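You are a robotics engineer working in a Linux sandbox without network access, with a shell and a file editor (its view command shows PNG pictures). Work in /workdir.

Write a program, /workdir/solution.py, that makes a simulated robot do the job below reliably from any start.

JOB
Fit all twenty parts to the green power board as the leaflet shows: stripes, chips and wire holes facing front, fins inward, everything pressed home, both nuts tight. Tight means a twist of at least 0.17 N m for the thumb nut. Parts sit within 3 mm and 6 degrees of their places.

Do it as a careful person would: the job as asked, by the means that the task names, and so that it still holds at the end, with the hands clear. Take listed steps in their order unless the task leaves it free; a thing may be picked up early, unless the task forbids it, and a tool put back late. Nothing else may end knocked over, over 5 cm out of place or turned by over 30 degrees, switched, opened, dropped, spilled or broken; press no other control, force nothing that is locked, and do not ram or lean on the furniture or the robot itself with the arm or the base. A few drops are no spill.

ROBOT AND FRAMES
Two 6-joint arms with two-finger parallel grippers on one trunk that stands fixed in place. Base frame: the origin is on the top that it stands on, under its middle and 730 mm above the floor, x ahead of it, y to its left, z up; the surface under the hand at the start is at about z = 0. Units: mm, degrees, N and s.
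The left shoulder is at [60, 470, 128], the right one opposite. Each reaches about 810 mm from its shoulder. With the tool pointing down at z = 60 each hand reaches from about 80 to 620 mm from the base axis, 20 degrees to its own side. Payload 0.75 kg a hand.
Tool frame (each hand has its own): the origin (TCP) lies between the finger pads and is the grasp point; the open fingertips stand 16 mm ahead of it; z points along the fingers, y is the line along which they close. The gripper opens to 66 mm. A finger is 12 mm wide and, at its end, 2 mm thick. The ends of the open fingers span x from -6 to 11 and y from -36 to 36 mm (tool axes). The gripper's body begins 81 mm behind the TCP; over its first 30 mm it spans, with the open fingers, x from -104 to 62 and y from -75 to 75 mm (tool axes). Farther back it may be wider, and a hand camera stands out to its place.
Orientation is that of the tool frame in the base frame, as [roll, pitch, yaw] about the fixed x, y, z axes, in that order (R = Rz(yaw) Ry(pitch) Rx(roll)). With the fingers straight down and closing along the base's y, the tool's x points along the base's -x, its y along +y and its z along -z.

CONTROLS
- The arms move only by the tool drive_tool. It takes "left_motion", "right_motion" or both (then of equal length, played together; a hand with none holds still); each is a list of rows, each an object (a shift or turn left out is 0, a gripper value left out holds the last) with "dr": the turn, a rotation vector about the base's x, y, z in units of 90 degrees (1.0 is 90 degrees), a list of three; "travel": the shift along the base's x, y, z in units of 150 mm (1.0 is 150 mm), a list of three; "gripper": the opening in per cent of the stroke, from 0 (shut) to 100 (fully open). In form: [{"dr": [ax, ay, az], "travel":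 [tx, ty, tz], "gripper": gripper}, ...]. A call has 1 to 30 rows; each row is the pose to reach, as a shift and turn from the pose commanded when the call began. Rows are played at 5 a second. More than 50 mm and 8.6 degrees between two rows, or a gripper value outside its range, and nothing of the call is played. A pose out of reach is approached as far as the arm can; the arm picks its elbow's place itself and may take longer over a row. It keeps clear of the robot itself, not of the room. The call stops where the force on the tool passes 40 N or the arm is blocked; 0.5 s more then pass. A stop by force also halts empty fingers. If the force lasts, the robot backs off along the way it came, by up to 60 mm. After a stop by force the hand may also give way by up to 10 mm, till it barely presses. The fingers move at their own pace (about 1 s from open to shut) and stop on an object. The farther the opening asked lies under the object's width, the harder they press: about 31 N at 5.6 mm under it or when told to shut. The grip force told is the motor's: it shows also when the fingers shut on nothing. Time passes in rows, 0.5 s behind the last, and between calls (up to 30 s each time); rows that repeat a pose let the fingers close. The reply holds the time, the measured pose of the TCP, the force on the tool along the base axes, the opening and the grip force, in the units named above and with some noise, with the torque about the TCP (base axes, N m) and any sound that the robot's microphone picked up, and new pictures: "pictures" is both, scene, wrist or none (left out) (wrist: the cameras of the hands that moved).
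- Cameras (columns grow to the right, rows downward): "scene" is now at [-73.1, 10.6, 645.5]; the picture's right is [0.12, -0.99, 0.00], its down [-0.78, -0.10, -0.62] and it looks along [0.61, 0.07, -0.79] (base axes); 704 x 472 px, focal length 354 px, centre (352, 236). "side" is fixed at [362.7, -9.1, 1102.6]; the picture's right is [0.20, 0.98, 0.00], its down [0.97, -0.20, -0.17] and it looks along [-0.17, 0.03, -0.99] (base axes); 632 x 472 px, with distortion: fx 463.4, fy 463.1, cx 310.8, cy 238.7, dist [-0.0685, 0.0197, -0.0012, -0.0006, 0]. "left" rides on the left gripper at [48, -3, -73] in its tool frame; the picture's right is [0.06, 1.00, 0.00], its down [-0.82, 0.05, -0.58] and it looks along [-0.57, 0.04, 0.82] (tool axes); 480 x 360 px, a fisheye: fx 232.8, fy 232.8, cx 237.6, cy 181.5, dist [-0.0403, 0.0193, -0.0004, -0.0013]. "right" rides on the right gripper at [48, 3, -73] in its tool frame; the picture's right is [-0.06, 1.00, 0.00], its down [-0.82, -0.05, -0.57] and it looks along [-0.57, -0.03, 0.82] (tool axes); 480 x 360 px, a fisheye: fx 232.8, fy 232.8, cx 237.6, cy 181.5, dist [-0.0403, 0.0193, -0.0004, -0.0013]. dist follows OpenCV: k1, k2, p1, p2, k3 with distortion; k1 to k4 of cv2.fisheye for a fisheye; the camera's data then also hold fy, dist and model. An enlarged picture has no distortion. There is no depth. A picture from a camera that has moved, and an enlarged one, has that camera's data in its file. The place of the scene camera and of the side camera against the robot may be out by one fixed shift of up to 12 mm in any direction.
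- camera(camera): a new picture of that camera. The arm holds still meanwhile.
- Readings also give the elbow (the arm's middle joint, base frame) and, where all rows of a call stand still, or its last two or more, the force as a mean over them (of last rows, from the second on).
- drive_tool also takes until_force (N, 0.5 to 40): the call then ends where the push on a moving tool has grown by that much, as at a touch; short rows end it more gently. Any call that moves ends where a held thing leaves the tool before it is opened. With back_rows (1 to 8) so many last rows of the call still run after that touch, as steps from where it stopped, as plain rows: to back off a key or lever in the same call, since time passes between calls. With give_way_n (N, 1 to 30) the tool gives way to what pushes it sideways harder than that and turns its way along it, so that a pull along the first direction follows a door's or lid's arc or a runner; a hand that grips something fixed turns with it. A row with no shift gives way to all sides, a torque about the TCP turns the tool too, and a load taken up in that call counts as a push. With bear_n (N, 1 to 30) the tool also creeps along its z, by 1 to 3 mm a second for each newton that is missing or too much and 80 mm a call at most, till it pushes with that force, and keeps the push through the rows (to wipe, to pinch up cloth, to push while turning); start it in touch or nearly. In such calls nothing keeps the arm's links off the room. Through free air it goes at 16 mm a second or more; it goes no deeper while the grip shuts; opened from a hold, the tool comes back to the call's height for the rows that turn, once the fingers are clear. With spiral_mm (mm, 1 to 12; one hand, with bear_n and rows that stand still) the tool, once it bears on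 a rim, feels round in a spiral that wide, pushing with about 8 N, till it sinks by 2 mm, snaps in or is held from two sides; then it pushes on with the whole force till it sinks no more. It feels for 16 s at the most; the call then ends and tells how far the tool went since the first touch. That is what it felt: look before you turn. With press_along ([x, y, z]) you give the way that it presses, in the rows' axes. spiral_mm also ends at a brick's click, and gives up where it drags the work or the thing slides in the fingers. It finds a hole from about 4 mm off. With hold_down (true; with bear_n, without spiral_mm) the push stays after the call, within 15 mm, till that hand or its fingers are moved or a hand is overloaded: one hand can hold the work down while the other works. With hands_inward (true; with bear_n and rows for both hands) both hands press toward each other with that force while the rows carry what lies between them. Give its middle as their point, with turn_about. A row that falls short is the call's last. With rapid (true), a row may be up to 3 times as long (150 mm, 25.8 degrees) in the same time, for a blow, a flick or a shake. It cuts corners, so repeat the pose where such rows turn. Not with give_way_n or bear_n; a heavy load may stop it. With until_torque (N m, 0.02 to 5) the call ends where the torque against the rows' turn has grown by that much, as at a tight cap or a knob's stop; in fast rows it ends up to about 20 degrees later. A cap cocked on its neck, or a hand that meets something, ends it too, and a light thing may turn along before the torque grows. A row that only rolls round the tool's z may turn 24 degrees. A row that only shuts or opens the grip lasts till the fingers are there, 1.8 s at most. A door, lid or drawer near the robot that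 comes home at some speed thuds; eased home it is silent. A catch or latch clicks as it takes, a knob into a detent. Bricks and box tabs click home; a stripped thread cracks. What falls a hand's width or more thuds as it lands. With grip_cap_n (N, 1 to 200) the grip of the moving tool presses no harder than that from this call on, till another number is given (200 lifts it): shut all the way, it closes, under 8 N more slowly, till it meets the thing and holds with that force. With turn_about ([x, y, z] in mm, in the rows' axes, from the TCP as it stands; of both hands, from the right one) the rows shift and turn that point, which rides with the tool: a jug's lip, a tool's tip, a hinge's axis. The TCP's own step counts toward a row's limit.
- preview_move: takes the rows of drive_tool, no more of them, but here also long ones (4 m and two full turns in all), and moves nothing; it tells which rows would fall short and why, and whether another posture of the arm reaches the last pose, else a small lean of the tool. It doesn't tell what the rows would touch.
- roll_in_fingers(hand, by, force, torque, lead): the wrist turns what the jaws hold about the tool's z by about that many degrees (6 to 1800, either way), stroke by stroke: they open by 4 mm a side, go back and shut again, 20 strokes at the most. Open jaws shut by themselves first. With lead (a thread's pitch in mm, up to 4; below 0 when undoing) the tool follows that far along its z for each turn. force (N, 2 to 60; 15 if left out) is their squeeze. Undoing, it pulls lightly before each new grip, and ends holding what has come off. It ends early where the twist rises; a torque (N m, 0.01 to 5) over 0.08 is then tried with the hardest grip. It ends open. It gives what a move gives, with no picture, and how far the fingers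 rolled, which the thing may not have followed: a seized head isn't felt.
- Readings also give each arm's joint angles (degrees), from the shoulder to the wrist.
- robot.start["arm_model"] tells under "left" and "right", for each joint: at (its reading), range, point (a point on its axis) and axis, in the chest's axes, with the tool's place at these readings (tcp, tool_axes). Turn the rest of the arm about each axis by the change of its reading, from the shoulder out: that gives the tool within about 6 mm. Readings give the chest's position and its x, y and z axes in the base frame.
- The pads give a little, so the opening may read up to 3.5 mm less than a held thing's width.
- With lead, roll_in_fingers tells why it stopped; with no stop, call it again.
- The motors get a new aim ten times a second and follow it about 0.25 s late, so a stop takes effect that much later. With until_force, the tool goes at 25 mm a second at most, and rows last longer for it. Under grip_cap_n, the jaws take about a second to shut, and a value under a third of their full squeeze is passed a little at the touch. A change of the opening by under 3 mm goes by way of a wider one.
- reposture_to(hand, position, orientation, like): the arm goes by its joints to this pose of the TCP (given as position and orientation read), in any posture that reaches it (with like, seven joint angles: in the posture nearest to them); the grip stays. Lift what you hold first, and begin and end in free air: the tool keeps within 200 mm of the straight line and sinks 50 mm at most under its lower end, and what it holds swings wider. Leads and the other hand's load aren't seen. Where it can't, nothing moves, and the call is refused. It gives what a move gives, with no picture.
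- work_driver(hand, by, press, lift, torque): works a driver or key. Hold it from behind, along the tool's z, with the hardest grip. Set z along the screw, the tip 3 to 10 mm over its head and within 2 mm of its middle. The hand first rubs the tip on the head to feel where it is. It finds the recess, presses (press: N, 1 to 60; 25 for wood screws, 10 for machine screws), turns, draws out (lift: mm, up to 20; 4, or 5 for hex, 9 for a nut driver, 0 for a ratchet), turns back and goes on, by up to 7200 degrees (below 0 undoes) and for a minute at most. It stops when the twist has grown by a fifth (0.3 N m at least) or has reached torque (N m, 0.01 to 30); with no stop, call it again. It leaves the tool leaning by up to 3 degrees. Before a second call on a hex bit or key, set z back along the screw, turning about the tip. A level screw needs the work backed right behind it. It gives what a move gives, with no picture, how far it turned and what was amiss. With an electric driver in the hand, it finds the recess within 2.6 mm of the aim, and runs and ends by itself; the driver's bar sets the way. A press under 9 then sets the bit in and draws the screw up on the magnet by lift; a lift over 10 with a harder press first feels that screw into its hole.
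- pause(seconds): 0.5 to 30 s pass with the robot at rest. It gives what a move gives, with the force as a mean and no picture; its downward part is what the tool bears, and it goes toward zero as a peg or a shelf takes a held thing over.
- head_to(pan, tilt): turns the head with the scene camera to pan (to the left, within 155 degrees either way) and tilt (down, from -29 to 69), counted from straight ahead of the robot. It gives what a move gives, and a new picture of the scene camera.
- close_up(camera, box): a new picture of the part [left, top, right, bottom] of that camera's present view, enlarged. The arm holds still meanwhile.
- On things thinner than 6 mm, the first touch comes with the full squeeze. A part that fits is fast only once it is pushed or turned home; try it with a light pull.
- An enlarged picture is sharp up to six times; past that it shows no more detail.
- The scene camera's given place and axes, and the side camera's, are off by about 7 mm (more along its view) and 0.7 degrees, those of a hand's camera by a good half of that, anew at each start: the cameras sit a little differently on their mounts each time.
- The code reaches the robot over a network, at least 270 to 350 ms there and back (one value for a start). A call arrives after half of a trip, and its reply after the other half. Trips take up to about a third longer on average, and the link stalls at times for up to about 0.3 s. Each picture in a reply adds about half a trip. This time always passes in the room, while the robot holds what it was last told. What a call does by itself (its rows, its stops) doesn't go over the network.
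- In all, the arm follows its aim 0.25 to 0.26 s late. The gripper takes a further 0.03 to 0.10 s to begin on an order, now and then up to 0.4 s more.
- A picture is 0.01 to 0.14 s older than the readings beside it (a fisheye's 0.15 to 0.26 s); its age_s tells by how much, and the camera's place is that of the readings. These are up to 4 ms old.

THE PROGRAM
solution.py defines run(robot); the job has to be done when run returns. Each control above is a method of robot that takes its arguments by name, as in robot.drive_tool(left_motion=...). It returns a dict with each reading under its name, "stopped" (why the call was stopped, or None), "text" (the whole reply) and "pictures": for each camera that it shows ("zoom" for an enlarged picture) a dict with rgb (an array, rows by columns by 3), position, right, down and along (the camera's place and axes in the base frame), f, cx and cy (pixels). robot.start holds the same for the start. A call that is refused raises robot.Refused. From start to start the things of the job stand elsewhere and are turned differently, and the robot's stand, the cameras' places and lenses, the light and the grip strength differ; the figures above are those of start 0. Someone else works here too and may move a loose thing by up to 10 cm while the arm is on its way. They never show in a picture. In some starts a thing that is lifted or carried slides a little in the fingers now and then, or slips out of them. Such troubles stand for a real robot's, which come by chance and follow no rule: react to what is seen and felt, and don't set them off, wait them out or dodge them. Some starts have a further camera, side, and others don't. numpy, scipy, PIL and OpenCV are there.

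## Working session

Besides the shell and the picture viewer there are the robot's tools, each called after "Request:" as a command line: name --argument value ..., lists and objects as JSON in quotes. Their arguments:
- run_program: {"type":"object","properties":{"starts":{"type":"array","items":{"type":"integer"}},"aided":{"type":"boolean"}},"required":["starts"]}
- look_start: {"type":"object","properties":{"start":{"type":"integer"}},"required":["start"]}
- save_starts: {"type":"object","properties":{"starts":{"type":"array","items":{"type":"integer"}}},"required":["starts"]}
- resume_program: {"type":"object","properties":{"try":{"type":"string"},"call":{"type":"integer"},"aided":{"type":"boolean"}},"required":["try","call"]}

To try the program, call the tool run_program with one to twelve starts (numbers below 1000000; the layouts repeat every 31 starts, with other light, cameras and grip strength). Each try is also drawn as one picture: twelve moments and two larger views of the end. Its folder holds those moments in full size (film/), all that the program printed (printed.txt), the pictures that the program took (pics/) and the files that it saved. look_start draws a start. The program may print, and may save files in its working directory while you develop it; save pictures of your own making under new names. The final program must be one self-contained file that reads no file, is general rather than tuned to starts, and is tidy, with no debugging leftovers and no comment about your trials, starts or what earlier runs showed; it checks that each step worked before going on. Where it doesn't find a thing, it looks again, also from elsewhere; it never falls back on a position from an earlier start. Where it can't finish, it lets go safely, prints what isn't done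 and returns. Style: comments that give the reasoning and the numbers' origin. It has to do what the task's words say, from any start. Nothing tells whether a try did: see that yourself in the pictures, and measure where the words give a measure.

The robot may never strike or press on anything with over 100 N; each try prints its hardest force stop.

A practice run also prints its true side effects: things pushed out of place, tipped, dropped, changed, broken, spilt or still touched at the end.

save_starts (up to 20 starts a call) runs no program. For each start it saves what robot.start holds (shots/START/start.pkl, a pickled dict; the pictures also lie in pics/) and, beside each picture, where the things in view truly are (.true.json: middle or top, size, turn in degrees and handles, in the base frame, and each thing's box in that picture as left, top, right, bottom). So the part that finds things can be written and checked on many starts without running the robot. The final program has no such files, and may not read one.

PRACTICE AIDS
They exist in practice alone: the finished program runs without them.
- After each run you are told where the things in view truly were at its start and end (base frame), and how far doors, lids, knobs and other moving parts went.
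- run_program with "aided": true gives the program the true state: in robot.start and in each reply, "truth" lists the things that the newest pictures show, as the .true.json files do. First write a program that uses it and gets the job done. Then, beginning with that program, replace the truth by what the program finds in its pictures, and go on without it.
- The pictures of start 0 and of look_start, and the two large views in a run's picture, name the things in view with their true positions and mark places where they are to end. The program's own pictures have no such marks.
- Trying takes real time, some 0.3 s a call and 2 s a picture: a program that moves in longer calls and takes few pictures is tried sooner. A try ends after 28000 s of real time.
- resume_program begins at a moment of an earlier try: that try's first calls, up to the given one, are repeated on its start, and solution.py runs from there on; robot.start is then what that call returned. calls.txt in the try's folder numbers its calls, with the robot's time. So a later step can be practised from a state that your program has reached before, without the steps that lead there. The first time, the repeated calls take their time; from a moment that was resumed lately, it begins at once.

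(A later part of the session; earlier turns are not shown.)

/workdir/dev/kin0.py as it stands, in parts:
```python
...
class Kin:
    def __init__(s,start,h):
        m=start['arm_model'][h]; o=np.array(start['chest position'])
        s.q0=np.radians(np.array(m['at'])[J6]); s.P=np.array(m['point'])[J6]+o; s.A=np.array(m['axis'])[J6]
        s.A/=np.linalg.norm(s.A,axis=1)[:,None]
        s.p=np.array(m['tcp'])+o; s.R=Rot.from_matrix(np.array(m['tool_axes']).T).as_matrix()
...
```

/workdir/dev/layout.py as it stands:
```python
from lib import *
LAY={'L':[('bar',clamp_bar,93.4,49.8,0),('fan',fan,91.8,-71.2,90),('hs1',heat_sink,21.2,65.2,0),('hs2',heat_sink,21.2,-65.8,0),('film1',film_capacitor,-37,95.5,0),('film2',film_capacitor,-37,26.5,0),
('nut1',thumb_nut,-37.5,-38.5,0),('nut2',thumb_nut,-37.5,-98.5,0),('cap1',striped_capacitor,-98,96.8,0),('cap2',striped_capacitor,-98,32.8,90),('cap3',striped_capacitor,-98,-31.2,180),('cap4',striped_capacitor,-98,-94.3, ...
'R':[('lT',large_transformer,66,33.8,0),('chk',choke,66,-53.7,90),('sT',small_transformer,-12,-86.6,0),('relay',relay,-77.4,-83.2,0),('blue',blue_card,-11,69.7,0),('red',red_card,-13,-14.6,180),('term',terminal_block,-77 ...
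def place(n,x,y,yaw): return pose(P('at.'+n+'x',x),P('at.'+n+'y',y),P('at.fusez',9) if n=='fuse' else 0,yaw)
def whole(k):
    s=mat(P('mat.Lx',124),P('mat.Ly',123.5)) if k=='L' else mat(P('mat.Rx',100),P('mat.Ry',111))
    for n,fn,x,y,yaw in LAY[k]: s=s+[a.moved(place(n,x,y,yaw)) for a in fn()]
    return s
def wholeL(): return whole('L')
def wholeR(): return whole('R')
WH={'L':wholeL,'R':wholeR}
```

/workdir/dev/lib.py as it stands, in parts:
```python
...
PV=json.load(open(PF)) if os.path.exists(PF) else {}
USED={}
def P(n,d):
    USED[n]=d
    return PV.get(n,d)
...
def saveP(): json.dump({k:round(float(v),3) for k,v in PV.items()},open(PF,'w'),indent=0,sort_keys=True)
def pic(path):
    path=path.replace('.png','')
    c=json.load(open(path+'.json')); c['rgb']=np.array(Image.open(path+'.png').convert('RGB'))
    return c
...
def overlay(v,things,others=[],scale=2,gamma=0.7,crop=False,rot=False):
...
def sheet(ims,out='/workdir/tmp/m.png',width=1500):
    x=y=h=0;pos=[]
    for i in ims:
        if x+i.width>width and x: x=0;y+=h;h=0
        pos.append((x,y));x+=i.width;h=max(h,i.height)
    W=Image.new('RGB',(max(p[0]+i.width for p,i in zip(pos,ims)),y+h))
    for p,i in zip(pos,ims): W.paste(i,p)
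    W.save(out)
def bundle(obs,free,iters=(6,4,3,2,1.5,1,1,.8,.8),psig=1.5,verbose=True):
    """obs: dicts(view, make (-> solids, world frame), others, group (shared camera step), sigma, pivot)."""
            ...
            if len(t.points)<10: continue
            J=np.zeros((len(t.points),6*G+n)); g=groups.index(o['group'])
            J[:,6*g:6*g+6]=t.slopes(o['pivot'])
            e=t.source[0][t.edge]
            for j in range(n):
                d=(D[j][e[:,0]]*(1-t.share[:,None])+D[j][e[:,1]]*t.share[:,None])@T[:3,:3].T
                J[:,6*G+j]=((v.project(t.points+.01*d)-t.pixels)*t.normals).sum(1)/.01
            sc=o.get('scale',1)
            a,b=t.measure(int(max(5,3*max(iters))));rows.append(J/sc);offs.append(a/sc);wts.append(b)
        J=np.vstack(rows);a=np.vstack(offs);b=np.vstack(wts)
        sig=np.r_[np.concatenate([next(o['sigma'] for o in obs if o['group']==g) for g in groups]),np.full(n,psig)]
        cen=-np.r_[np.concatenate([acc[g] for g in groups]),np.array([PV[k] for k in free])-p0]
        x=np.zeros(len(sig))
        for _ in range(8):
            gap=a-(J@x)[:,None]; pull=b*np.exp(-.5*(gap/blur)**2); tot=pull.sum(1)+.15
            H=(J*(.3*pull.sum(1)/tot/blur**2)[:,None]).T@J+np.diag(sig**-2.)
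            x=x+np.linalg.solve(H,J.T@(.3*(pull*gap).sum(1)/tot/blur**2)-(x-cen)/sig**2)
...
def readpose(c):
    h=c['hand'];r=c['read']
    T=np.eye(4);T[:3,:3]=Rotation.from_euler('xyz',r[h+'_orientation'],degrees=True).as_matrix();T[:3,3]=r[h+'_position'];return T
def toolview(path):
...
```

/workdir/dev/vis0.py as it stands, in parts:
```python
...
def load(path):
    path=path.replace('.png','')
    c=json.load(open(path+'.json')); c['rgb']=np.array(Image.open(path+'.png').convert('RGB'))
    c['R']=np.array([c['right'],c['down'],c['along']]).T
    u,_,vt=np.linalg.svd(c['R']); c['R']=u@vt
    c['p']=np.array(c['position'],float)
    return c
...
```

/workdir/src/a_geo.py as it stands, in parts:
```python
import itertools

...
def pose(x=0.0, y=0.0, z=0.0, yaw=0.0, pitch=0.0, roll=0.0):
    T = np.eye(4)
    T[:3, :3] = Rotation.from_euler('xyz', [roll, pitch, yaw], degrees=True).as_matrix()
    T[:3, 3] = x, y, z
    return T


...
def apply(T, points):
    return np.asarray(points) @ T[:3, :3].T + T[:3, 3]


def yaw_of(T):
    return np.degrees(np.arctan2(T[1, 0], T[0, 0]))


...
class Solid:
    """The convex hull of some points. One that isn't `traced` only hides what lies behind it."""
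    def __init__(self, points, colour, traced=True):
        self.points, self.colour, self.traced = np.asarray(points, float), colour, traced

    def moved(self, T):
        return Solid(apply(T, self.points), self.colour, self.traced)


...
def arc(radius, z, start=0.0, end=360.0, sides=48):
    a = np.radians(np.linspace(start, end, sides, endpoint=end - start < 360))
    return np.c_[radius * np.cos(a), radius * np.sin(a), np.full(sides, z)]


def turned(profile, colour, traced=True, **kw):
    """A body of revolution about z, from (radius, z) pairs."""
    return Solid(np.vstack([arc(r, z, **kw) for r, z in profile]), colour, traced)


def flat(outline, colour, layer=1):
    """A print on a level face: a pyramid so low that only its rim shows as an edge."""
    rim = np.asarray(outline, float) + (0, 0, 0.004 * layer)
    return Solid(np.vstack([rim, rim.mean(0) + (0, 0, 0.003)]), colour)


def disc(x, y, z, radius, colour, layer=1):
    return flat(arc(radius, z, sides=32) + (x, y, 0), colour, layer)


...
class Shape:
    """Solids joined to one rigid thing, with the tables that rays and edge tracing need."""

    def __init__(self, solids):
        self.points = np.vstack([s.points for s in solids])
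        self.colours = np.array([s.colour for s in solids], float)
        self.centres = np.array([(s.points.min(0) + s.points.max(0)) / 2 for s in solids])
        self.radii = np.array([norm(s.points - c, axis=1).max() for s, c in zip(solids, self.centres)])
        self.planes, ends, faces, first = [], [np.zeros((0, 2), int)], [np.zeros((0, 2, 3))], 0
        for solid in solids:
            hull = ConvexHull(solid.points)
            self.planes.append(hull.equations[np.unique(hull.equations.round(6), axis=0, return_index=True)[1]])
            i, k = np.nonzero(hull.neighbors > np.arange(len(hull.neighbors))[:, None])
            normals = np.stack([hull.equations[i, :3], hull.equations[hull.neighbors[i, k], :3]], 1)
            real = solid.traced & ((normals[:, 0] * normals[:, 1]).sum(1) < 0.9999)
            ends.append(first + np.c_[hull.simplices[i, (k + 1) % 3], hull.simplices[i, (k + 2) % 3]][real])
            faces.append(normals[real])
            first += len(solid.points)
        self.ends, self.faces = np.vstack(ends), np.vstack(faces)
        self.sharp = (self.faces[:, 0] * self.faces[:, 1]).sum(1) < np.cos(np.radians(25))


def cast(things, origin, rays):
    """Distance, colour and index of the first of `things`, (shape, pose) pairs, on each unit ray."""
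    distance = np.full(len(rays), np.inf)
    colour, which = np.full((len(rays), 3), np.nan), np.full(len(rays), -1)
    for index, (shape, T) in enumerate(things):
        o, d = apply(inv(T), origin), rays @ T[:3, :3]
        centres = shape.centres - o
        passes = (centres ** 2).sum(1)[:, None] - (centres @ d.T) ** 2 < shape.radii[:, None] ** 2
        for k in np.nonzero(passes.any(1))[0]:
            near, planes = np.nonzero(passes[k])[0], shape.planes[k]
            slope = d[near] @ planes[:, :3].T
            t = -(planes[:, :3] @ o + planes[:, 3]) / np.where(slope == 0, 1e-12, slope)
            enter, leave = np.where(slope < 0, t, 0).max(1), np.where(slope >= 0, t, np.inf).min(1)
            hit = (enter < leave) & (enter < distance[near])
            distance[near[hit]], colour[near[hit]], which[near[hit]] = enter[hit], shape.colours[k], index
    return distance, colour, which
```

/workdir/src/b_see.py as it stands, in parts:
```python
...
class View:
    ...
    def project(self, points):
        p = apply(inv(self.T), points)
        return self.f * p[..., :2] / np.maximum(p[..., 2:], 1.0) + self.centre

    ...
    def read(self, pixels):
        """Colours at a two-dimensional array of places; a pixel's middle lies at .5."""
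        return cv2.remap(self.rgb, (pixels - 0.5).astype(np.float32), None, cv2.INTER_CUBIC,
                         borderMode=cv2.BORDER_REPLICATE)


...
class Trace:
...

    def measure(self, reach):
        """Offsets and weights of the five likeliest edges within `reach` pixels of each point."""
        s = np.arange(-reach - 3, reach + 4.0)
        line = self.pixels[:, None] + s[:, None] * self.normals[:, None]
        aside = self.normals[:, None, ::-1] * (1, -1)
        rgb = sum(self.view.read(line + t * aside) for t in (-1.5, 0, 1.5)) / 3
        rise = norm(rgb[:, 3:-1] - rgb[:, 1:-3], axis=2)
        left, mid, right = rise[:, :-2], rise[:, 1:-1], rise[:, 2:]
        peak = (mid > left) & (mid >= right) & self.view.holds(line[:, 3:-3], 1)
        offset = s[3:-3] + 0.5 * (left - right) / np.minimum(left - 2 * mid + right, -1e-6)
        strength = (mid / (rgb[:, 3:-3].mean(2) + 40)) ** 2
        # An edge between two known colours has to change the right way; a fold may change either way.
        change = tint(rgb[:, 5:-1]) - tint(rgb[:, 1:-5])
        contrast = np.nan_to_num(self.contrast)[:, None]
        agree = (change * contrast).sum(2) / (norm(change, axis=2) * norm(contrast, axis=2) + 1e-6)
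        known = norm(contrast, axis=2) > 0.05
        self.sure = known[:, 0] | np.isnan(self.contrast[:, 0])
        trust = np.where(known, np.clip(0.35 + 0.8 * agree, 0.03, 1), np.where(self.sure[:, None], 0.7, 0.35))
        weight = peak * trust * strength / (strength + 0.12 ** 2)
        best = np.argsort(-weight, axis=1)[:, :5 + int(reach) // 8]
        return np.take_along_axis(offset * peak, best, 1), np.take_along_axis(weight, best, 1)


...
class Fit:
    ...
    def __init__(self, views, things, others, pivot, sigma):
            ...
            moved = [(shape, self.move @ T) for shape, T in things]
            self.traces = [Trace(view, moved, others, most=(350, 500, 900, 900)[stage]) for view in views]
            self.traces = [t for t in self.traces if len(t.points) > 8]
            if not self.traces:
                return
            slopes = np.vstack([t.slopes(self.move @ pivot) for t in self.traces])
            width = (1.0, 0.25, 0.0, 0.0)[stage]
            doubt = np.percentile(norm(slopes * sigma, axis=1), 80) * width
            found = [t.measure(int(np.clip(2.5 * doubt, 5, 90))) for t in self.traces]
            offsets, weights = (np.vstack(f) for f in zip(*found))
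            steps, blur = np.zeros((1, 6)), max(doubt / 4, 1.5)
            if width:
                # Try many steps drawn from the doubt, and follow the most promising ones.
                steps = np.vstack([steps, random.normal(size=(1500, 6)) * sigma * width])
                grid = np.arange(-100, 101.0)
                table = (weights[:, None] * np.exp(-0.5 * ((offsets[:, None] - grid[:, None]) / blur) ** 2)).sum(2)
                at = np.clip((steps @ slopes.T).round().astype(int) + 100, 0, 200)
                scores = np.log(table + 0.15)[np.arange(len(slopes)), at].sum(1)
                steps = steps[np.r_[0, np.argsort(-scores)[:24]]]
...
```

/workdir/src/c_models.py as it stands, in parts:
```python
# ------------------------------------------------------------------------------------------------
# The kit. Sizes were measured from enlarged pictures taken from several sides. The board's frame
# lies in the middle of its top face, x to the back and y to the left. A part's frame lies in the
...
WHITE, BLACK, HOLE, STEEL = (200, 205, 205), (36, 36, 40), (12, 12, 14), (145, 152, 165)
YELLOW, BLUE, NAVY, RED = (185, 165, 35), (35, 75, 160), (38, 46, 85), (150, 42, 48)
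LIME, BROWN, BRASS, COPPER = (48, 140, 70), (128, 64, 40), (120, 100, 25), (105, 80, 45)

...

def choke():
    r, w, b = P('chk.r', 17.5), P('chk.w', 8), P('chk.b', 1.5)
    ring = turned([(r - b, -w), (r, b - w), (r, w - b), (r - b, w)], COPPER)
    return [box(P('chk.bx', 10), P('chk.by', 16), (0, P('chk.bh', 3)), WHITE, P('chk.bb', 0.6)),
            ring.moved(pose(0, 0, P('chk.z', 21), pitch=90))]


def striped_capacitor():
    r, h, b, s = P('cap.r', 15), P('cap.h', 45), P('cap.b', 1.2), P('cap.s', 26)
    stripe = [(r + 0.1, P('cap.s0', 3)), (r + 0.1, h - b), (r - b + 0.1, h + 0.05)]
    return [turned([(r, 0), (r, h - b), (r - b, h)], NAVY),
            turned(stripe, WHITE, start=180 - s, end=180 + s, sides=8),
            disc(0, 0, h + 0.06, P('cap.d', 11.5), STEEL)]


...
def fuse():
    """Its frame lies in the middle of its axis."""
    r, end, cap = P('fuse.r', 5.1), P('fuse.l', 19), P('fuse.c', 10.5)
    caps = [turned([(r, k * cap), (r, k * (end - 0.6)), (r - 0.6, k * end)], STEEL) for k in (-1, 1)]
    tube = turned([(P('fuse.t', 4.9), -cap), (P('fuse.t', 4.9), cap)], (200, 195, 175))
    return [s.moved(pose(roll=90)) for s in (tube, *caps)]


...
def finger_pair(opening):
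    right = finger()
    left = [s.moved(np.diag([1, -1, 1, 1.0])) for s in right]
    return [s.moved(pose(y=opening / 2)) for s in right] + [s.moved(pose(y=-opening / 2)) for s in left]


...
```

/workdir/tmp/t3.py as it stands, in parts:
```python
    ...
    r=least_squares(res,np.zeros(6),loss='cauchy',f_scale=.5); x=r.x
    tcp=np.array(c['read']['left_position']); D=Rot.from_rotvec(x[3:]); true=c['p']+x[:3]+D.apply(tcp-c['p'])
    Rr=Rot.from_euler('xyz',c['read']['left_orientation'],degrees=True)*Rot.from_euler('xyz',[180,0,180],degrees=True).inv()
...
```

```bash
cd /workdir/dev; cat > f_mat3.py <<'EOF'
from layout import *
k=sys.argv[1]
for a in sys.argv[2:]:
    if '=' in a: n,x=a.split('=');PV[n]=float(x)
show=[a for a in sys.argv[2:] if '=' not in a]
out=pickle.load(open('/workdir/tmp/mviews.pkl','rb'));W=pickle.load(open('/workdir/tmp/wviews.pkl','rb'))
TB,cam=pickle.load(open('/workdir/tmp/w1.pkl','rb'))
FP=Shape(finger_pair(66));USED.clear();whole(k)
S=out[k][1];T=cam@inv(S[0].T);T=pose(*(cam[:3,3]+(T[:3,3]-cam[:3,3])*(14-cam[2,3])/(T[2,3]-cam[2,3])),yaw_of(T))
for s in S: s.T=inv(T)@cam
obs=[dict(view=v,make=WH[k],group='s',sigma=[.5,.5,.05,.02,.02,.3],pivot=np.eye(4),scale=.7) for v in S]
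obs+=[dict(view=v,make=WH[k],group=v.name,sigma=[1,1,2,1,1,1],pivot=v.piv,others=[(FP,v.fing)],scale=1.5) for v in W[k]]
free=[n for n in USED if n not in ('nut.n',)]
bundle(obs,free,iters=(4,3,3,2,2,1.5,1,1,.7,.7),psig=1)
saveP();pickle.dump(W,open('/workdir/tmp/wviews.pkl','wb'));pickle.dump(out,open('/workdir/tmp/mviews.pkl','wb'))
M=Shape(whole(k))
def crop(v):
    im=overlay(v,[(M,np.eye(4))],[(FP,v.fing)],scale=1.3)
    e=next(e for e in LAY[k] if e[0]==v.part);p=v.project(apply(place(e[0],*e[2:]),Shape(e[1]()).points))*1.3
    im=im.crop((*(p.min(0)-15).astype(int),*(p.max(0)+15).astype(int))).rotate(180);return im
if show: sheet([crop(v) for v in W[k] if v.part in show])
EOF
time python3 f_mat3.py R lT sT chk
```

```text
mat.Rx=100.05(0.03)  mat.Ry=110.02(0.03)  mat.z=-10.09(0.06)  lT.h=43.37(0.10)  lT.bx=21.37(0.20)  lT.by=20.87(0.20)  lT.bh=4.77(0.23)  lT.bb=-0.29(0.20)  lT.x=10.50(0.02)  lT.y=26.60(0.03)  lT.z=4.77(0.16)  lT.b=0.17(0.03)  lT.tx=6.99(0.01)  lT.ty=27.08(0.03)  lT.cx=20.68(0.03)  lT.cy=17.85(0.04)  lT.c0=8.31(0.13)  lT.c1=38.41(0.11)  lT.cb=4.99(0.04)  at.lTx=66.33(0.06)  at.lTy=35.75(0.06)  chk.r=17.09(0.03)  chk.w=8.70(0.03)  chk.b=0.98(0.04)  chk.bx=10.88(0.04)  chk.by=17.99(0.04)  chk.bh=2.48(0.09)  chk.bb=0.01(0.03)  chk.z=21.30(0.10)  at.chkx=66.36(0.06)  at.chky=-52.32(0.06)  sT.h=24.65(0.08)  sT.bx=12.90(0.13)  sT.by=11.26(0.15)  sT.bh=4.44(0.20)  sT.bb=0.48(0.11)  sT.x=5.95(0.02)  sT.y=12.89(0.03)  sT.z=5.33(0.20)  sT.b=0.05(0.02)  sT.tx=3.75(0.01)  sT.ty=13.63(0.03)  sT.cx=11.67(0.03)  sT.cy=8.89(0.04)  sT.c0=8.64(0.11)  sT.c1=19.69(0.09)  sT.cb=2.46(0.03)  at.sTx=-11.99(0.06)  at.sTy=-84.62(0.05)  relay.x=10.84(0.13)  relay.y=15.84(0.13)  relay.h=21.76(0.19)  relay.b=0.92(0.12)  at.relayx=-78.12(0.05)  at.relayy=-81.13(0.06)  card.t=0.88(0.01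)  blue.y=25.82(0.03)  blue.h=36.23(0.08)  card.cx=-4.05(0.04)  blue.c0=-6.28(0.07)  blue.c1=14.16(0.08)  blue.cz0=17.31(0.15)  blue.cz1=25.58(0.10)  at.bluex=-10.45(0.05)  at.bluey=72.23(0.05)  red.y=19.83(0.03)  red.h=35.16(0.12)  red.c0=-4.83(0.11)  red.c1=10.77(0.12)  red.cz0=16.54(0.31)  red.cz1=24.70(0.18)  at.redx=-13.69(0.07)  at.redy=-12.85(0.07)  term.x=7.02(0.07)  term.h=15.40(0.18)  term.p=7.63(0.04)  term.wh=3.09(0.10)  term.ww=2.30(0.06)  term.wz=6.83(0.26)  term.sx=-0.01(0.03)  term.sz=0.29(0.11)  term.sr=2.36(0.02)  term.y=11.52(0.07)  term.b=0.07(0.07)  at.termx=-78.06(0.07)  at.termy=-4.09(0.09)  fuse.r=5.09(0.03)  fuse.l=18.87(0.06)  fuse.c=10.50(0.04)  fuse.t=4.81(0.03)  at.fusex=-77.97(0.07)  at.fusey=76.98(0.07)  at.fusez=11.65(0.13)
real	0m10.526s
user	0m16.364s
sys	0m0.520s
```

View /workdir/tmp/m.png

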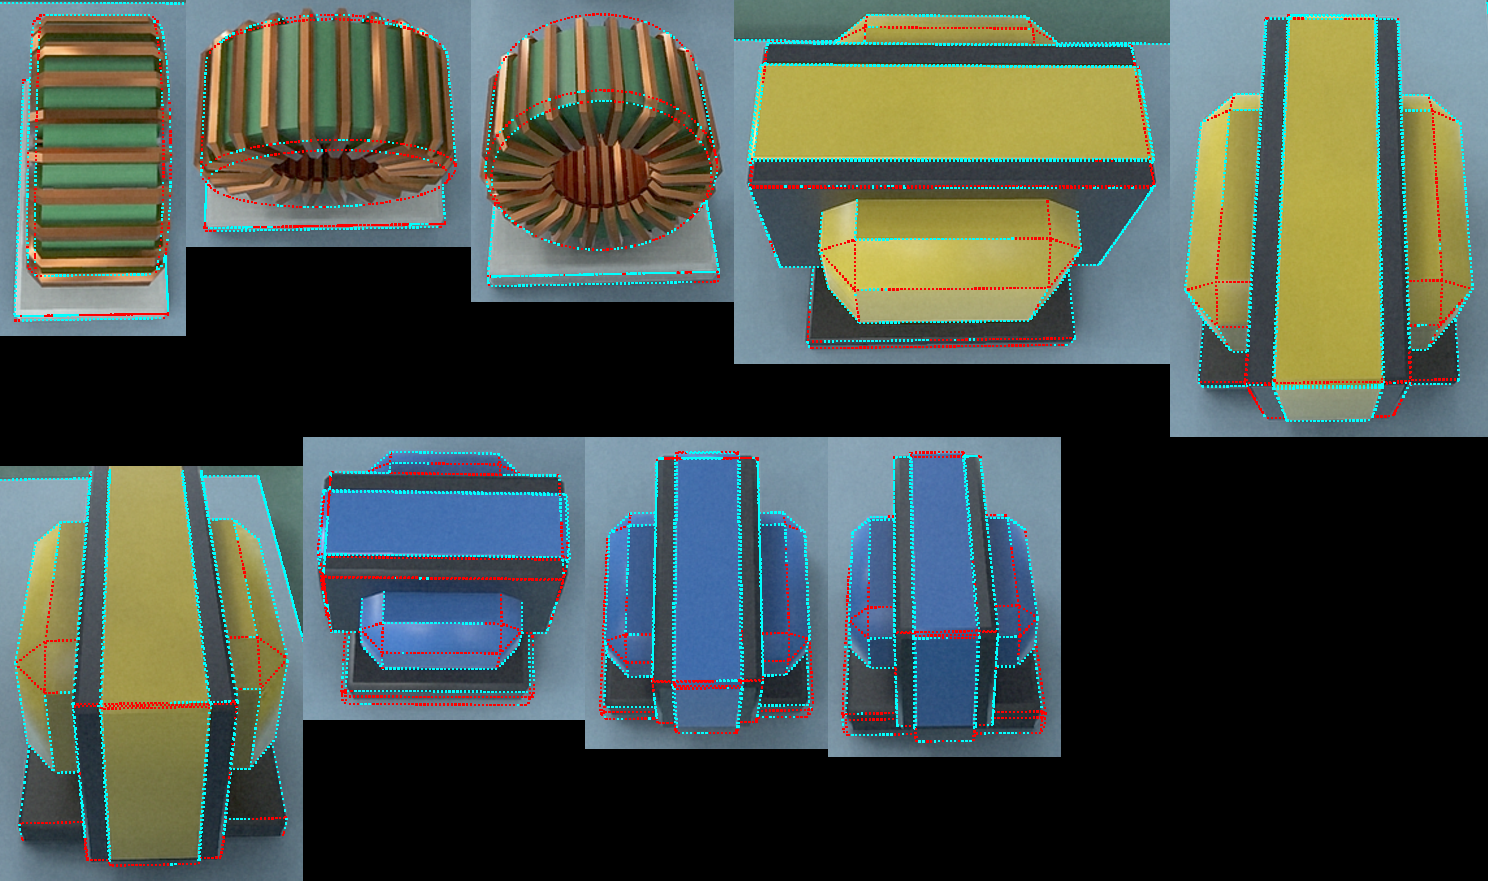

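```bash
cd /workdir/dev; python3 - <<'EOF'
s=open('../src/b_see.py').read()
s=s.replace('''    def measure(self, reach):
        """Offsets and weights of the five likeliest edges within `reach` pixels of each point."""''','''    def measure(self, reach, folds=True):
        """Offsets and weights of the likeliest edges within `reach` pixels of each point.

        Folds within one colour are faint and would be drawn to a stronger edge next to them, so
        they are of use only once the pose is nearly right.
        """''')
s=s.replace("np.where(self.sure[:, None], 0.7, 0.35))","np.where(self.sure[:, None], 0.7, 0.3 * folds))")
s=s.replace("found = [t.measure(int(np.clip(2.5 * doubt, 5, 90))) for t in self.traces]","found = [t.measure(int(np.clip(2.5 * doubt, 5, 90)), folds=stage == 3) for t in self.traces]")
s=s.replace("steps, blur = np.zeros((1, 6)), max(doubt / 4, 1.5)","steps, blur = np.zeros((1, 6)), max(doubt / 4, (1.5, 1.5, 1.5, 0.9)[stage])")
open('../src/b_see.py','w').write(s)
s=open('lib.py').read()
s=s.replace("t.measure(int(max(5,3*max(iters))))","t.measure(int(max(5,4*max(iters))),folds=blur<.9)")
open('lib.py','w').write(s)
s=open('../src/c_models.py').read()
a=s.index("def choke():");b=s.index("def striped_capacitor")
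s=s[:a]+'''def choke():
    r, w, b, inner = P('chk.r', 17.8), P('chk.w', 9), P('chk.b', 1.5), P('chk.i', 7)
    loop = [(r, w - b), (r - b, w), (inner + b, w), (inner, w - b)]
    wire = Solid([(x, j * P('chk.t', 0.7), k * z) for x, z in loop for j in (-1, 1) for k in (-1, 1)], COPPER)
    ring = [wire.moved(pose(yaw=P('chk.a', 0) * 3 + k * 360 / NW)) for k in range(NW)]
    ring.append(turned([(P('chk.cr', 16.3), k * P('chk.cw', 7.5)) for k in (-1, 1)], (60, 115, 75), traced=False))
    return [box(P('chk.bx', 10), P('chk.by', 16), (0, P('chk.bh', 3)), WHITE, P('chk.bb', 0.6)),
            *[s.moved(pose(0, 0, P('chk.z', 21), pitch=90)) for s in ring]]


NW = 24


'''+s[b:]
s=s.replace("(105, 80, 45)","(150, 95, 50)")
open('../src/c_models.py','w').write(s)
s=open('f_mat3.py').read()
s=s.replace("free=[n for n in USED if n not in ('nut.n',)]","free=[n for n in USED if n not in ('nut.n','lT.bb','lT.b','sT.bb','sT.b','chk.bb','relay.b','term.b','film.b','nut.b','relay.x','relay.y','relay.h','bar.x','bar.y','fan.x','film.x','film.y')]")
open('f_mat3.py','w').write(s)
from lib import *
W=pickle.load(open('/workdir/tmp/wviews.pkl','rb'))
ims=[]
for v in W['R']:
    if v.name[:-4] in ('chk_90_28','chk_0_0','sT_0_0'):
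        im=Image.fromarray((255*(v.pic['rgb']/255)**.6).astype(np.uint8)).rotate(180).crop((90,70,350,370)).resize((520,600),Image.BICUBIC);ims.append(im)
sheet(ims,width=1600)
EOF
```

```text
(no output)
```

View /workdir/tmp/m.png

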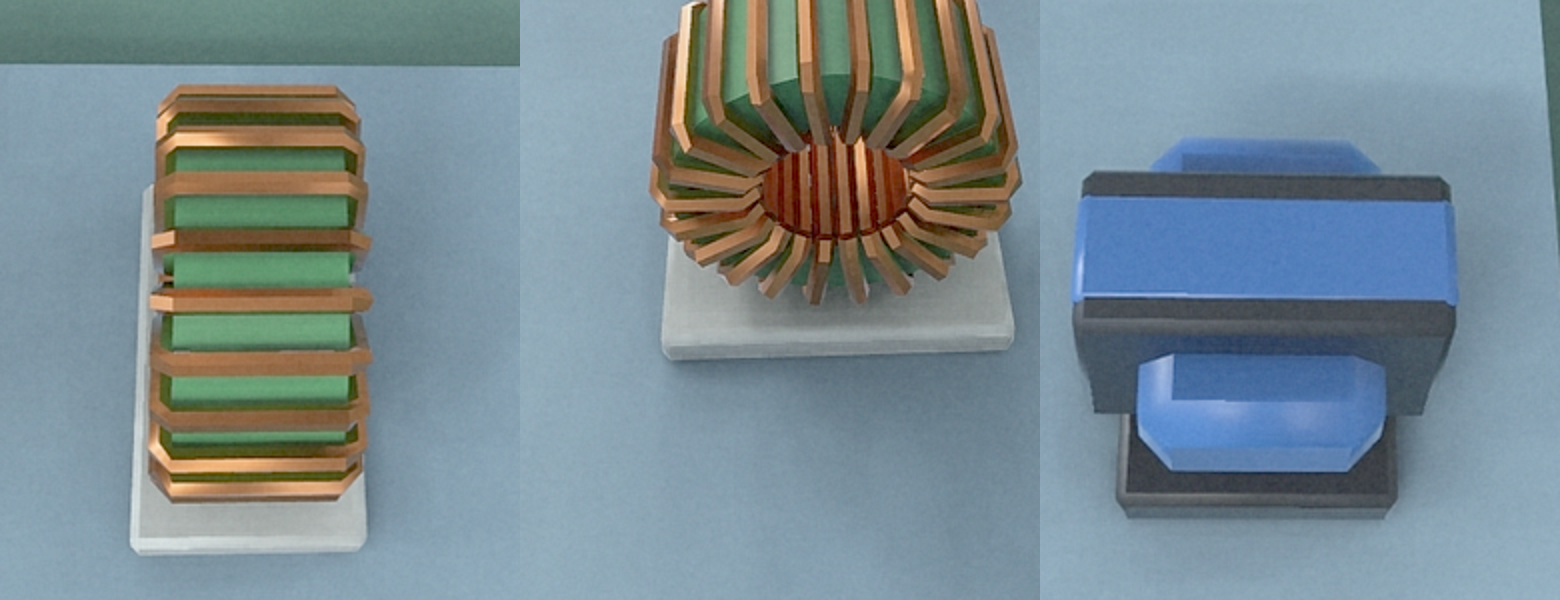

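```bash
cd /workdir/dev; sed -i 's/^NW = 24/NW = 22/' ../src/c_models.py; python3 f_mat3.py R chk.a=2.73 chk.r=17.8 chk.w=9 chk.b=1.5 chk.bb=0.6 chk.bh=3 lT.bb=0.6 lT.b=1 sT.bb=0.6 sT.b=1 relay.b=1 relay.x=10 relay.y=15 relay.h=22 term.b=0.8 term.x=7.5 term.y=12 term.h=16 lT.h=44 sT.h=25 lT.y=27 lT.ty=27.2 lT.x=11 sT.x=6.2 sT.y=13.4 sT.bx=12.3 sT.by=10.5 sT.bh=3.5 lT.bh=4 lT.bx=22 at.bluex=-12 at.redx=-12 blue.h=38 red.h=37 blue.cz0=19 blue.cz1=27.5 red.cz0=18 red.cz1=26.5 chk term relay fuse blue red
```

```text
mat.Rx=100.05(0.03)  mat.Ry=110.05(0.03)  mat.z=-9.94(0.06)  lT.h=44.05(0.08)  lT.bx=22.03(0.04)  lT.by=21.53(0.04)  lT.bh=5.01(0.08)  lT.x=10.67(0.02)  lT.y=27.11(0.03)  lT.z=4.87(0.15)  lT.tx=7.01(0.02)  lT.ty=27.11(0.04)  lT.cx=20.72(0.03)  lT.cy=17.88(0.04)  lT.c0=8.82(0.11)  lT.c1=38.94(0.09)  lT.cb=5.00(0.04)  at.lTx=66.07(0.05)  at.lTy=35.97(0.05)  chk.r=17.98(0.03)  chk.w=8.88(0.03)  chk.b=1.90(0.04)  chk.i=6.99(0.07)  chk.t=0.49(0.01)  chk.a=2.69(0.03)  chk.cr=16.30(1.00)  chk.cw=7.50(1.00)  chk.bx=10.92(0.04)  chk.by=17.96(0.04)  chk.bh=3.92(0.09)  chk.z=21.90(0.09)  at.chkx=66.08(0.06)  at.chky=-52.03(0.07)  sT.h=25.07(0.07)  sT.bx=12.45(0.03)  sT.by=10.73(0.03)  sT.bh=4.92(0.08)  sT.x=6.08(0.02)  sT.y=13.71(0.03)  sT.z=4.98(0.15)  sT.tx=3.75(0.02)  sT.ty=13.53(0.04)  sT.cx=11.74(0.03)  sT.cy=8.94(0.04)  sT.c0=8.82(0.11)  sT.c1=19.85(0.08)  sT.cb=2.47(0.03)  at.sTx=-11.97(0.05)  at.sTy=-84.54(0.04)  at.relayx=-78.01(0.04)  at.relayy=-81.05(0.04)  card.t=0.87(0.01)  blue.y=25.81(0.03)  blue.h=36.33(0.09)  card.cx=-4.06(0.04)  blue.c0=-6.26(0.08)  blue.c1=14.09(0.08)  blue.cz0=17.50(0.16)  blue.cz1=25.70(0.10)  at.bluex=-10.44(0.05)  at.bluey=72.26(0.05)  red.y=19.82(0.03)  red.h=36.31(0.10)  red.c0=-4.86(0.11)  red.c1=10.84(0.12)  red.cz0=17.30(0.32)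  red.cz1=25.48(0.18)  at.redx=-14.34(0.06)  at.redy=-12.21(0.06)  term.x=7.01(0.02)  term.h=16.19(0.11)  term.p=7.62(0.04)  term.wh=3.08(0.11)  term.ww=2.29(0.06)  term.wz=6.99(0.14)  term.sx=-0.01(0.04)  term.sz=-0.26(0.11)  term.sr=2.38(0.02)  term.y=12.02(0.03)  at.termx=-78.09(0.06)  at.termy=-3.95(0.07)  fuse.r=3.73(0.04)  fuse.l=19.31(0.06)  fuse.c=10.47(0.05)  fuse.t=4.80(0.03)  at.fusex=-78.06(0.08)  at.fusey=77.09(0.07)  at.fusez=12.19(0.14)
```

View /workdir/tmp/m.png

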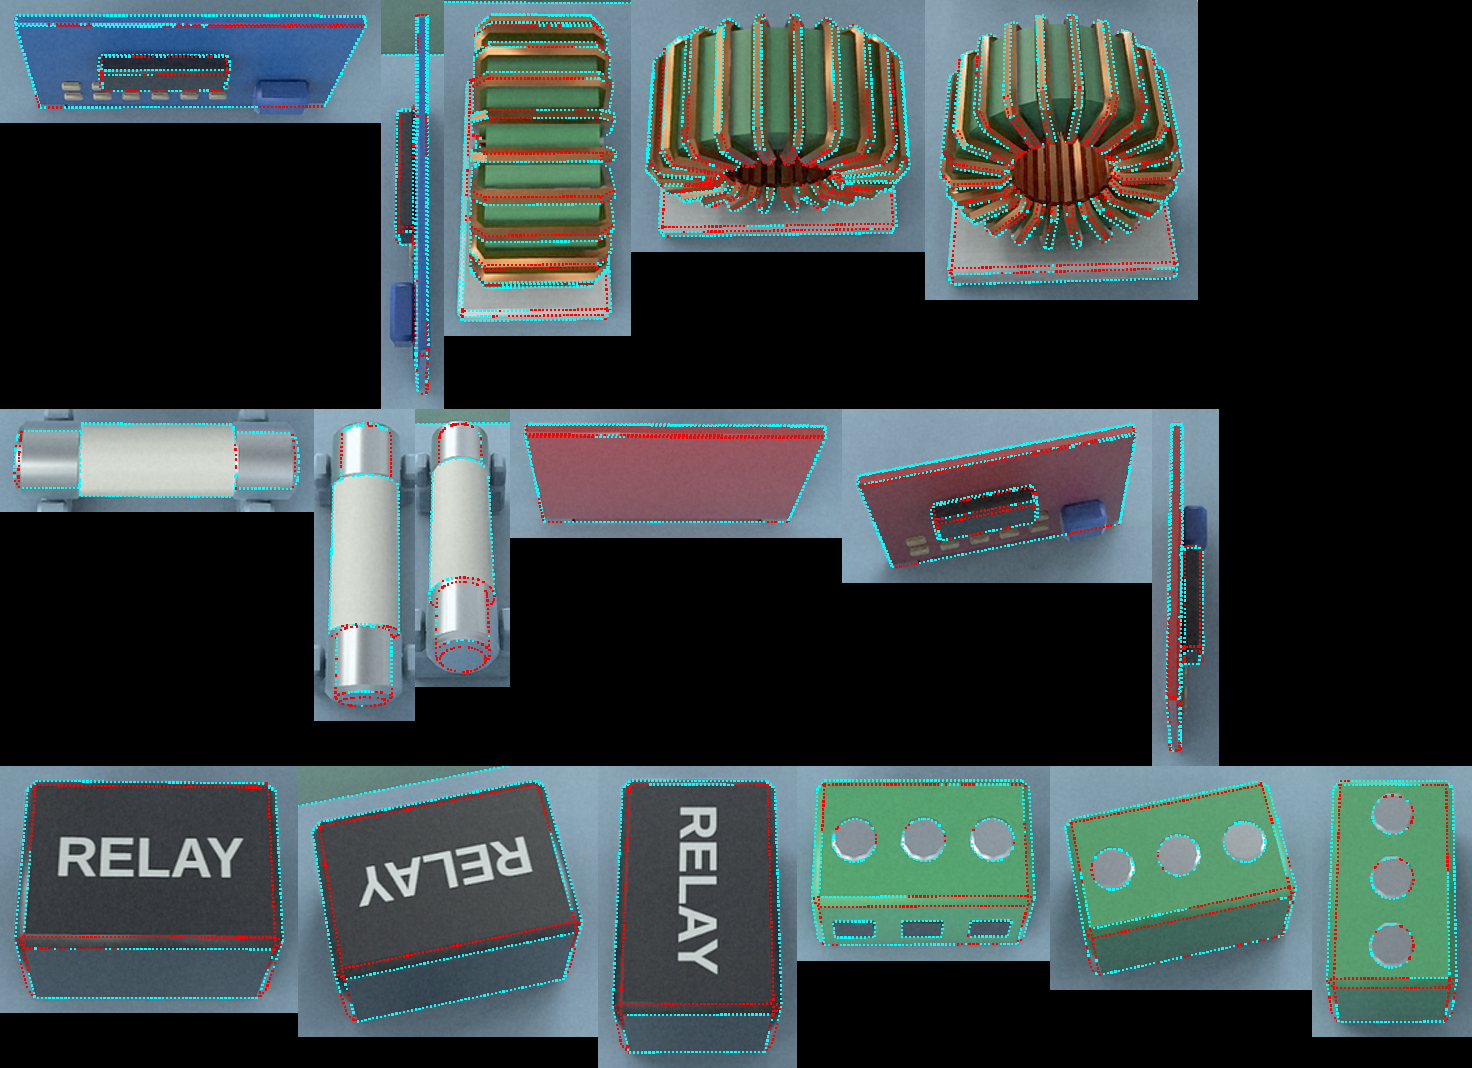

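```bash
cd /workdir/dev; python3 - <<'EOF'
from lib import *
PV.update({'fuse.r':5.15,'fuse.l':19,'fuse.c':10.5,'fuse.t':4.8,'at.fusez':12,'term.sz':0.1,'term.h':16,'chk.t':.6});saveP()
EOF
python3 f_mat3.py L mat.Lx=125 mat.Ly=122.5 cap.s=24 hs2 cap4 nut2 film2
```

```text
mat.Lx=125.04(0.03)  mat.Ly=122.53(0.03)  mat.z=-10.20(0.06)  bar.h=8.94(0.06)  bar.hy=30.00(0.08)  bar.hr=3.02(0.06)  at.barx=93.06(0.04)  at.bary=49.97(0.04)  fan.w=7.54(0.02)  fan.hub=9.12(0.06)  fan.h=49.78(0.07)  at.fanx=93.02(0.04)  at.fany=-71.01(0.05)  hs.y=45.05(0.03)  hs.h=41.45(0.05)  hs.back=11.85(0.45)  hs.front=-12.13(0.45)  hs.tx=16.89(0.45)  hs.t0=14.11(0.05)  hs.t1=29.95(0.06)  hs.tz0=11.82(0.18)  hs.tz1=33.55(0.10)  at.hs1x=21.21(0.45)  at.hs1y=65.50(0.08)  at.hs2x=21.32(0.45)  at.hs2y=-65.45(0.05)  film.h=24.88(0.06)  at.film1x=-36.81(0.05)  at.film1y=94.64(0.06)  at.film2x=-36.81(0.04)  at.film2y=25.53(0.05)  nut.r=11.54(0.01)  nut.h=15.65(0.06)  nut.z=5.35(0.08)  nut.hole=2.86(0.02)  at.nut1x=-36.75(0.04)  at.nut1y=-38.95(0.05)  at.nut2x=-36.73(0.04)  at.nut2y=-98.95(0.04)  cap.r=15.02(0.01)  cap.h=44.24(0.05)  cap.b=1.15(0.02)  cap.s=28.11(0.09)  cap.s0=5.90(0.10)  cap.d=10.99(0.01)  at.cap1x=-97.78(0.05)  at.cap1y=96.14(0.06)  at.cap2x=-97.73(0.04)  at.cap2y=32.27(0.05)  at.cap3x=-97.76(0.04)  at.cap3y=-31.44(0.05)  at.cap4x=-97.84(0.04)  at.cap4y=-95.26(0.05)
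```

View /workdir/tmp/m.png

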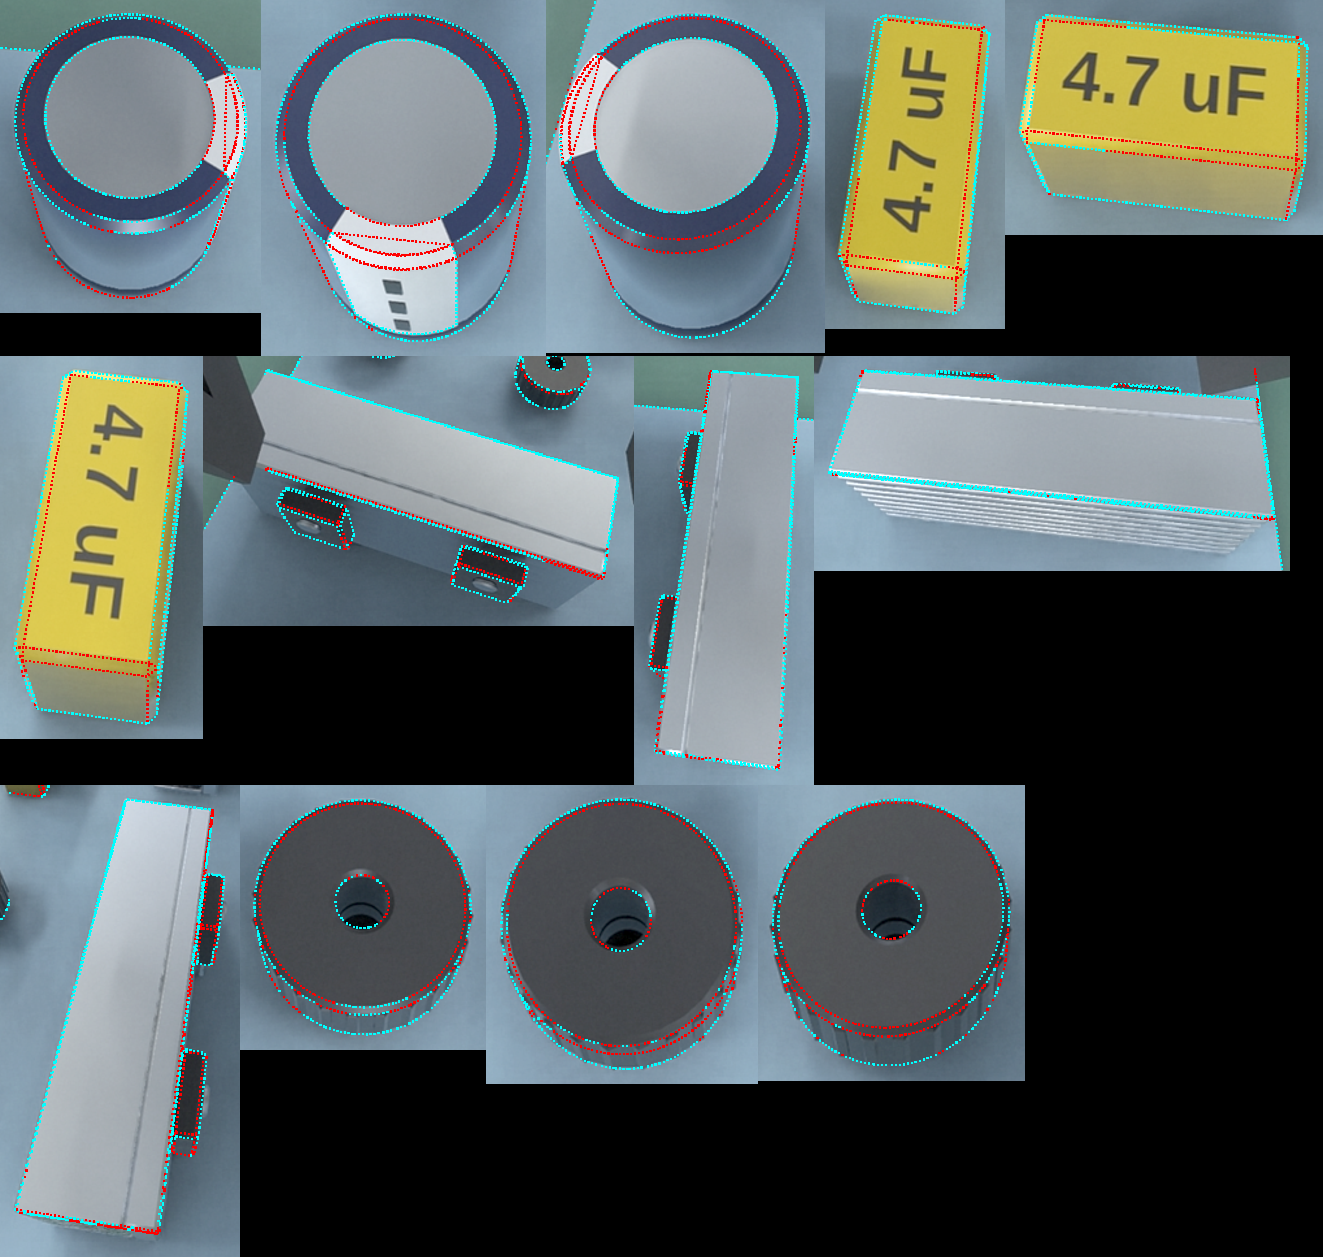

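```bash
cd /workdir/dev; python3 - <<'EOF'
from lib import *
PV.update({'cap.h':44.5,'cap.s':27.5,'cap.s0':3,'cap.d':11,'cap.r':15,'cap.b':1.2,'hs.back':12,'hs.front':-12,'hs.tx':17,'hs.h':41.6,'hs.y':45,'hs.t0':14,'hs.t1':30,'hs.tz0':12,'hs.tz1':33.8,'film.h':25,'fan.h':50,'fan.w':7.5,'fan.hub':9,'bar.h':9,'bar.hy':30,'bar.hr':3,'nut.h':15.8,'nut.r':11.5,'nut.z':5.5,'nut.hole':2.9});saveP()
s=open('../src/c_models.py').read()
s=s.replace("""            disc(0, 0, h + 0.06, P('cap.d', 11.5), STEEL)]""","""            flat(np.vstack([arc(r - b + 0.1, h + 0.05, 180 - s, 180 + s, 8), [(-1, 0, h + 0.05)]]), WHITE),
            disc(0, 0, h + 0.06, P('cap.d', 11.5), (170, 174, 184), 2)]""")
s=s.replace("(r - 0.6, k * end)], STEEL) for k","(r - 0.6, k * end)], STEEL, traced=False) for k")
open('../src/c_models.py','w').write(s)
s=open('../src/a_geo.py').read()
s=s.replace("""    def __init__(self, solids):
        self.points""","""    def __init__(self, solids):
        self.solids = solids
        self.points""")
s=s.replace("""

def cast(things""","""
    @functools.cached_property
    def blank(self):
        \"\"\"The same thing without edges to trace.\"\"\"
        return Shape([Solid(s.points, s.colour, False) for s in self.solids])


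def cast(things""").replace("import itertools","import functools\nimport itertools")
open('../src/a_geo.py','w').write(s)
import pickle
st=pickle.load(open('/workdir/shots/1/start.pkl','rb'))
print(st.keys()); print(st['arm_model']['right']['range']); print({k:v for k,v in st['pictures']['right'].items() if k!='rgb'})
for i in range(12):
    st=pickle.load(open(f'/workdir/shots/{i}/start.pkl','rb'))
    print(i,st['left_position'],st['right_position'],st['head pan, tilt'],np.array(st['pictures']['scene']['position']),st['pictures']['scene']['f'],st['pictures']['scene'].get('model'),st['pictures']['left']['f'],st['pictures']['left'].get('model'),st['pictures']['left']['rgb'].shape,st['pictures']['scene']['rgb'].shape)
EOF
head -c 900 ../runs/004_start1/calls.txt
```

```text
dict_keys(['stopped', 'text', 'time_s', 'left_position', 'left_orientation', 'left_force', 'left_ft_torque', 'left_opening', 'left_gripper_force', 'left_joint angles', 'left_elbow', 'right_position', 'right_orientation', 'right_force', 'right_ft_torque', 'right_opening', 'right_gripper_force', 'right_joint angles', 'right_elbow', 'chest position', 'chest axes', 'head pan, tilt', 'pictures', 'arm_model'])
[[-175.0, 175.0], [-104.0, 70.0], [0.0, 0.0], [2.0, 178.0], [-175.0, 175.0], [-105.0, 126.0], [-175.0, 175.0]]
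{'position': array([ 349.6, -467.4,  278.4]), 'right': array([0.06, 1.  , 0.  ]), 'down': array([ 0.82, -0.05,  0.57]), 'along': array([ 0.57, -0.03, -0.82]), 'f': 232.8, 'cx': 237.6, 'cy': 181.5, 'fy': 232.8, 'dist': array([-0.04,  0.02, -0.  , -0.  ]), 'model': 'fisheye', 'age_s': 0.215}
0 [386.0, 355.0, 247.7] [289.7, -18.1, 245.3] [7.0, 52.0] [-73.1  10.6 645.5] 354.3 None 232.8 fisheye (360, 480, 3) (472, 704, 3)
1 [288.2, 387.3, 273.6] [395.9, -469.6, 204.5] [12.6, 60.7] [-86.1  16.5 633.2] 362.6 None 232.8 fisheye (360, 480, 3) (472, 704, 3)
2 [282.5, 309.6, 355.4] [396.3, -469.8, 204.7] [-0.1, 65.3] [-91.3  -0.2 627.3] 310.0 None 232.8 fisheye (360, 480, 3) (472, 704, 3)
3 [288.3, 303.9, 297.8] [396.2, -470.2, 204.3] [14.3, 63.2] [-90.3  17.8 630. ] 266.6 None 232.8 fisheye (360, 480, 3) (472, 704, 3)
4 [327.2, 318.3, 320.7] [289.7, -16.8, 245.7] [12.9, 63.0] [-89.6  16.1 630.2] 284.0 None 232.8 fisheye (360, 480, 3) (472, 704, 3)
5 [336.0, 381.7, 248.7] [395.9, -469.9, 204.4] [6.1, 63.8] [-89.4   7.5 629.2] 361.4 None 232.8 fisheye (360, 480, 3) (472, 704, 3)
6 [301.3, 290.5, 322.3] [289.3, -23.1, 246.0] [9.7, 61.8] [-87.   12.5 631.7] 269.6 None 232.8 fisheye (360, 480, 3) (472, 704, 3)
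7 [280.9, 310.7, 357.8] [396.0, -469.6, 204.2] [6.1, 66.0] [-92.8   7.2 626.5] 276.3 None 232.8 fisheye (360, 480, 3) (472, 704, 3)
8 [310.7, 280.7, 285.5] [288.1, -33.6, 245.4] [-3.4, 45.8] [-65.5  -5.7 655.5] 273.6 None 232.8 fisheye (360, 480, 3) (472, 704, 3)
9 [306.5, 285.4, 321.9] [290.2, -14.1, 245.7] [2.3, 48.6] [-68.5   3.6 650.9] 294.7 None 232.8 fisheye (360, 480, 3) (472, 704, 3)
10 [325.7, 476.9, 270.9] [396.1, -471.1, 204.6] [16.9, 56.6] [-82.   23.7 638.8] 277.2 None 232.8 fisheye (360, 480, 3) (472, 704, 3)
11 [300.3, 292.5, 350.4] [396.3, -470.5, 204.4] [12.0, 66.8] [-95.   13.8 625.6] 284.5 None 232.8 fisheye (360, 480, 3) (472, 704, 3)
1 1.5 s head_to
2 2.1 s close_up
3 2.6 s close_up
4 3.2 s close_up
5 4.0 s close_up
6 4.7 s close_up
7 5.3 s close_up
8 5.9 s close_up
9 6.5 s close_up
10 7.1 s close_up
11 7.8 s close_up
12 8.4 s close_up
13 9.0 s close_up
14 9.6 s close_up
15 10.3 s close_up
16 10.8 s close_up
17 11.5 s close_up
18 12.0 s close_up
```

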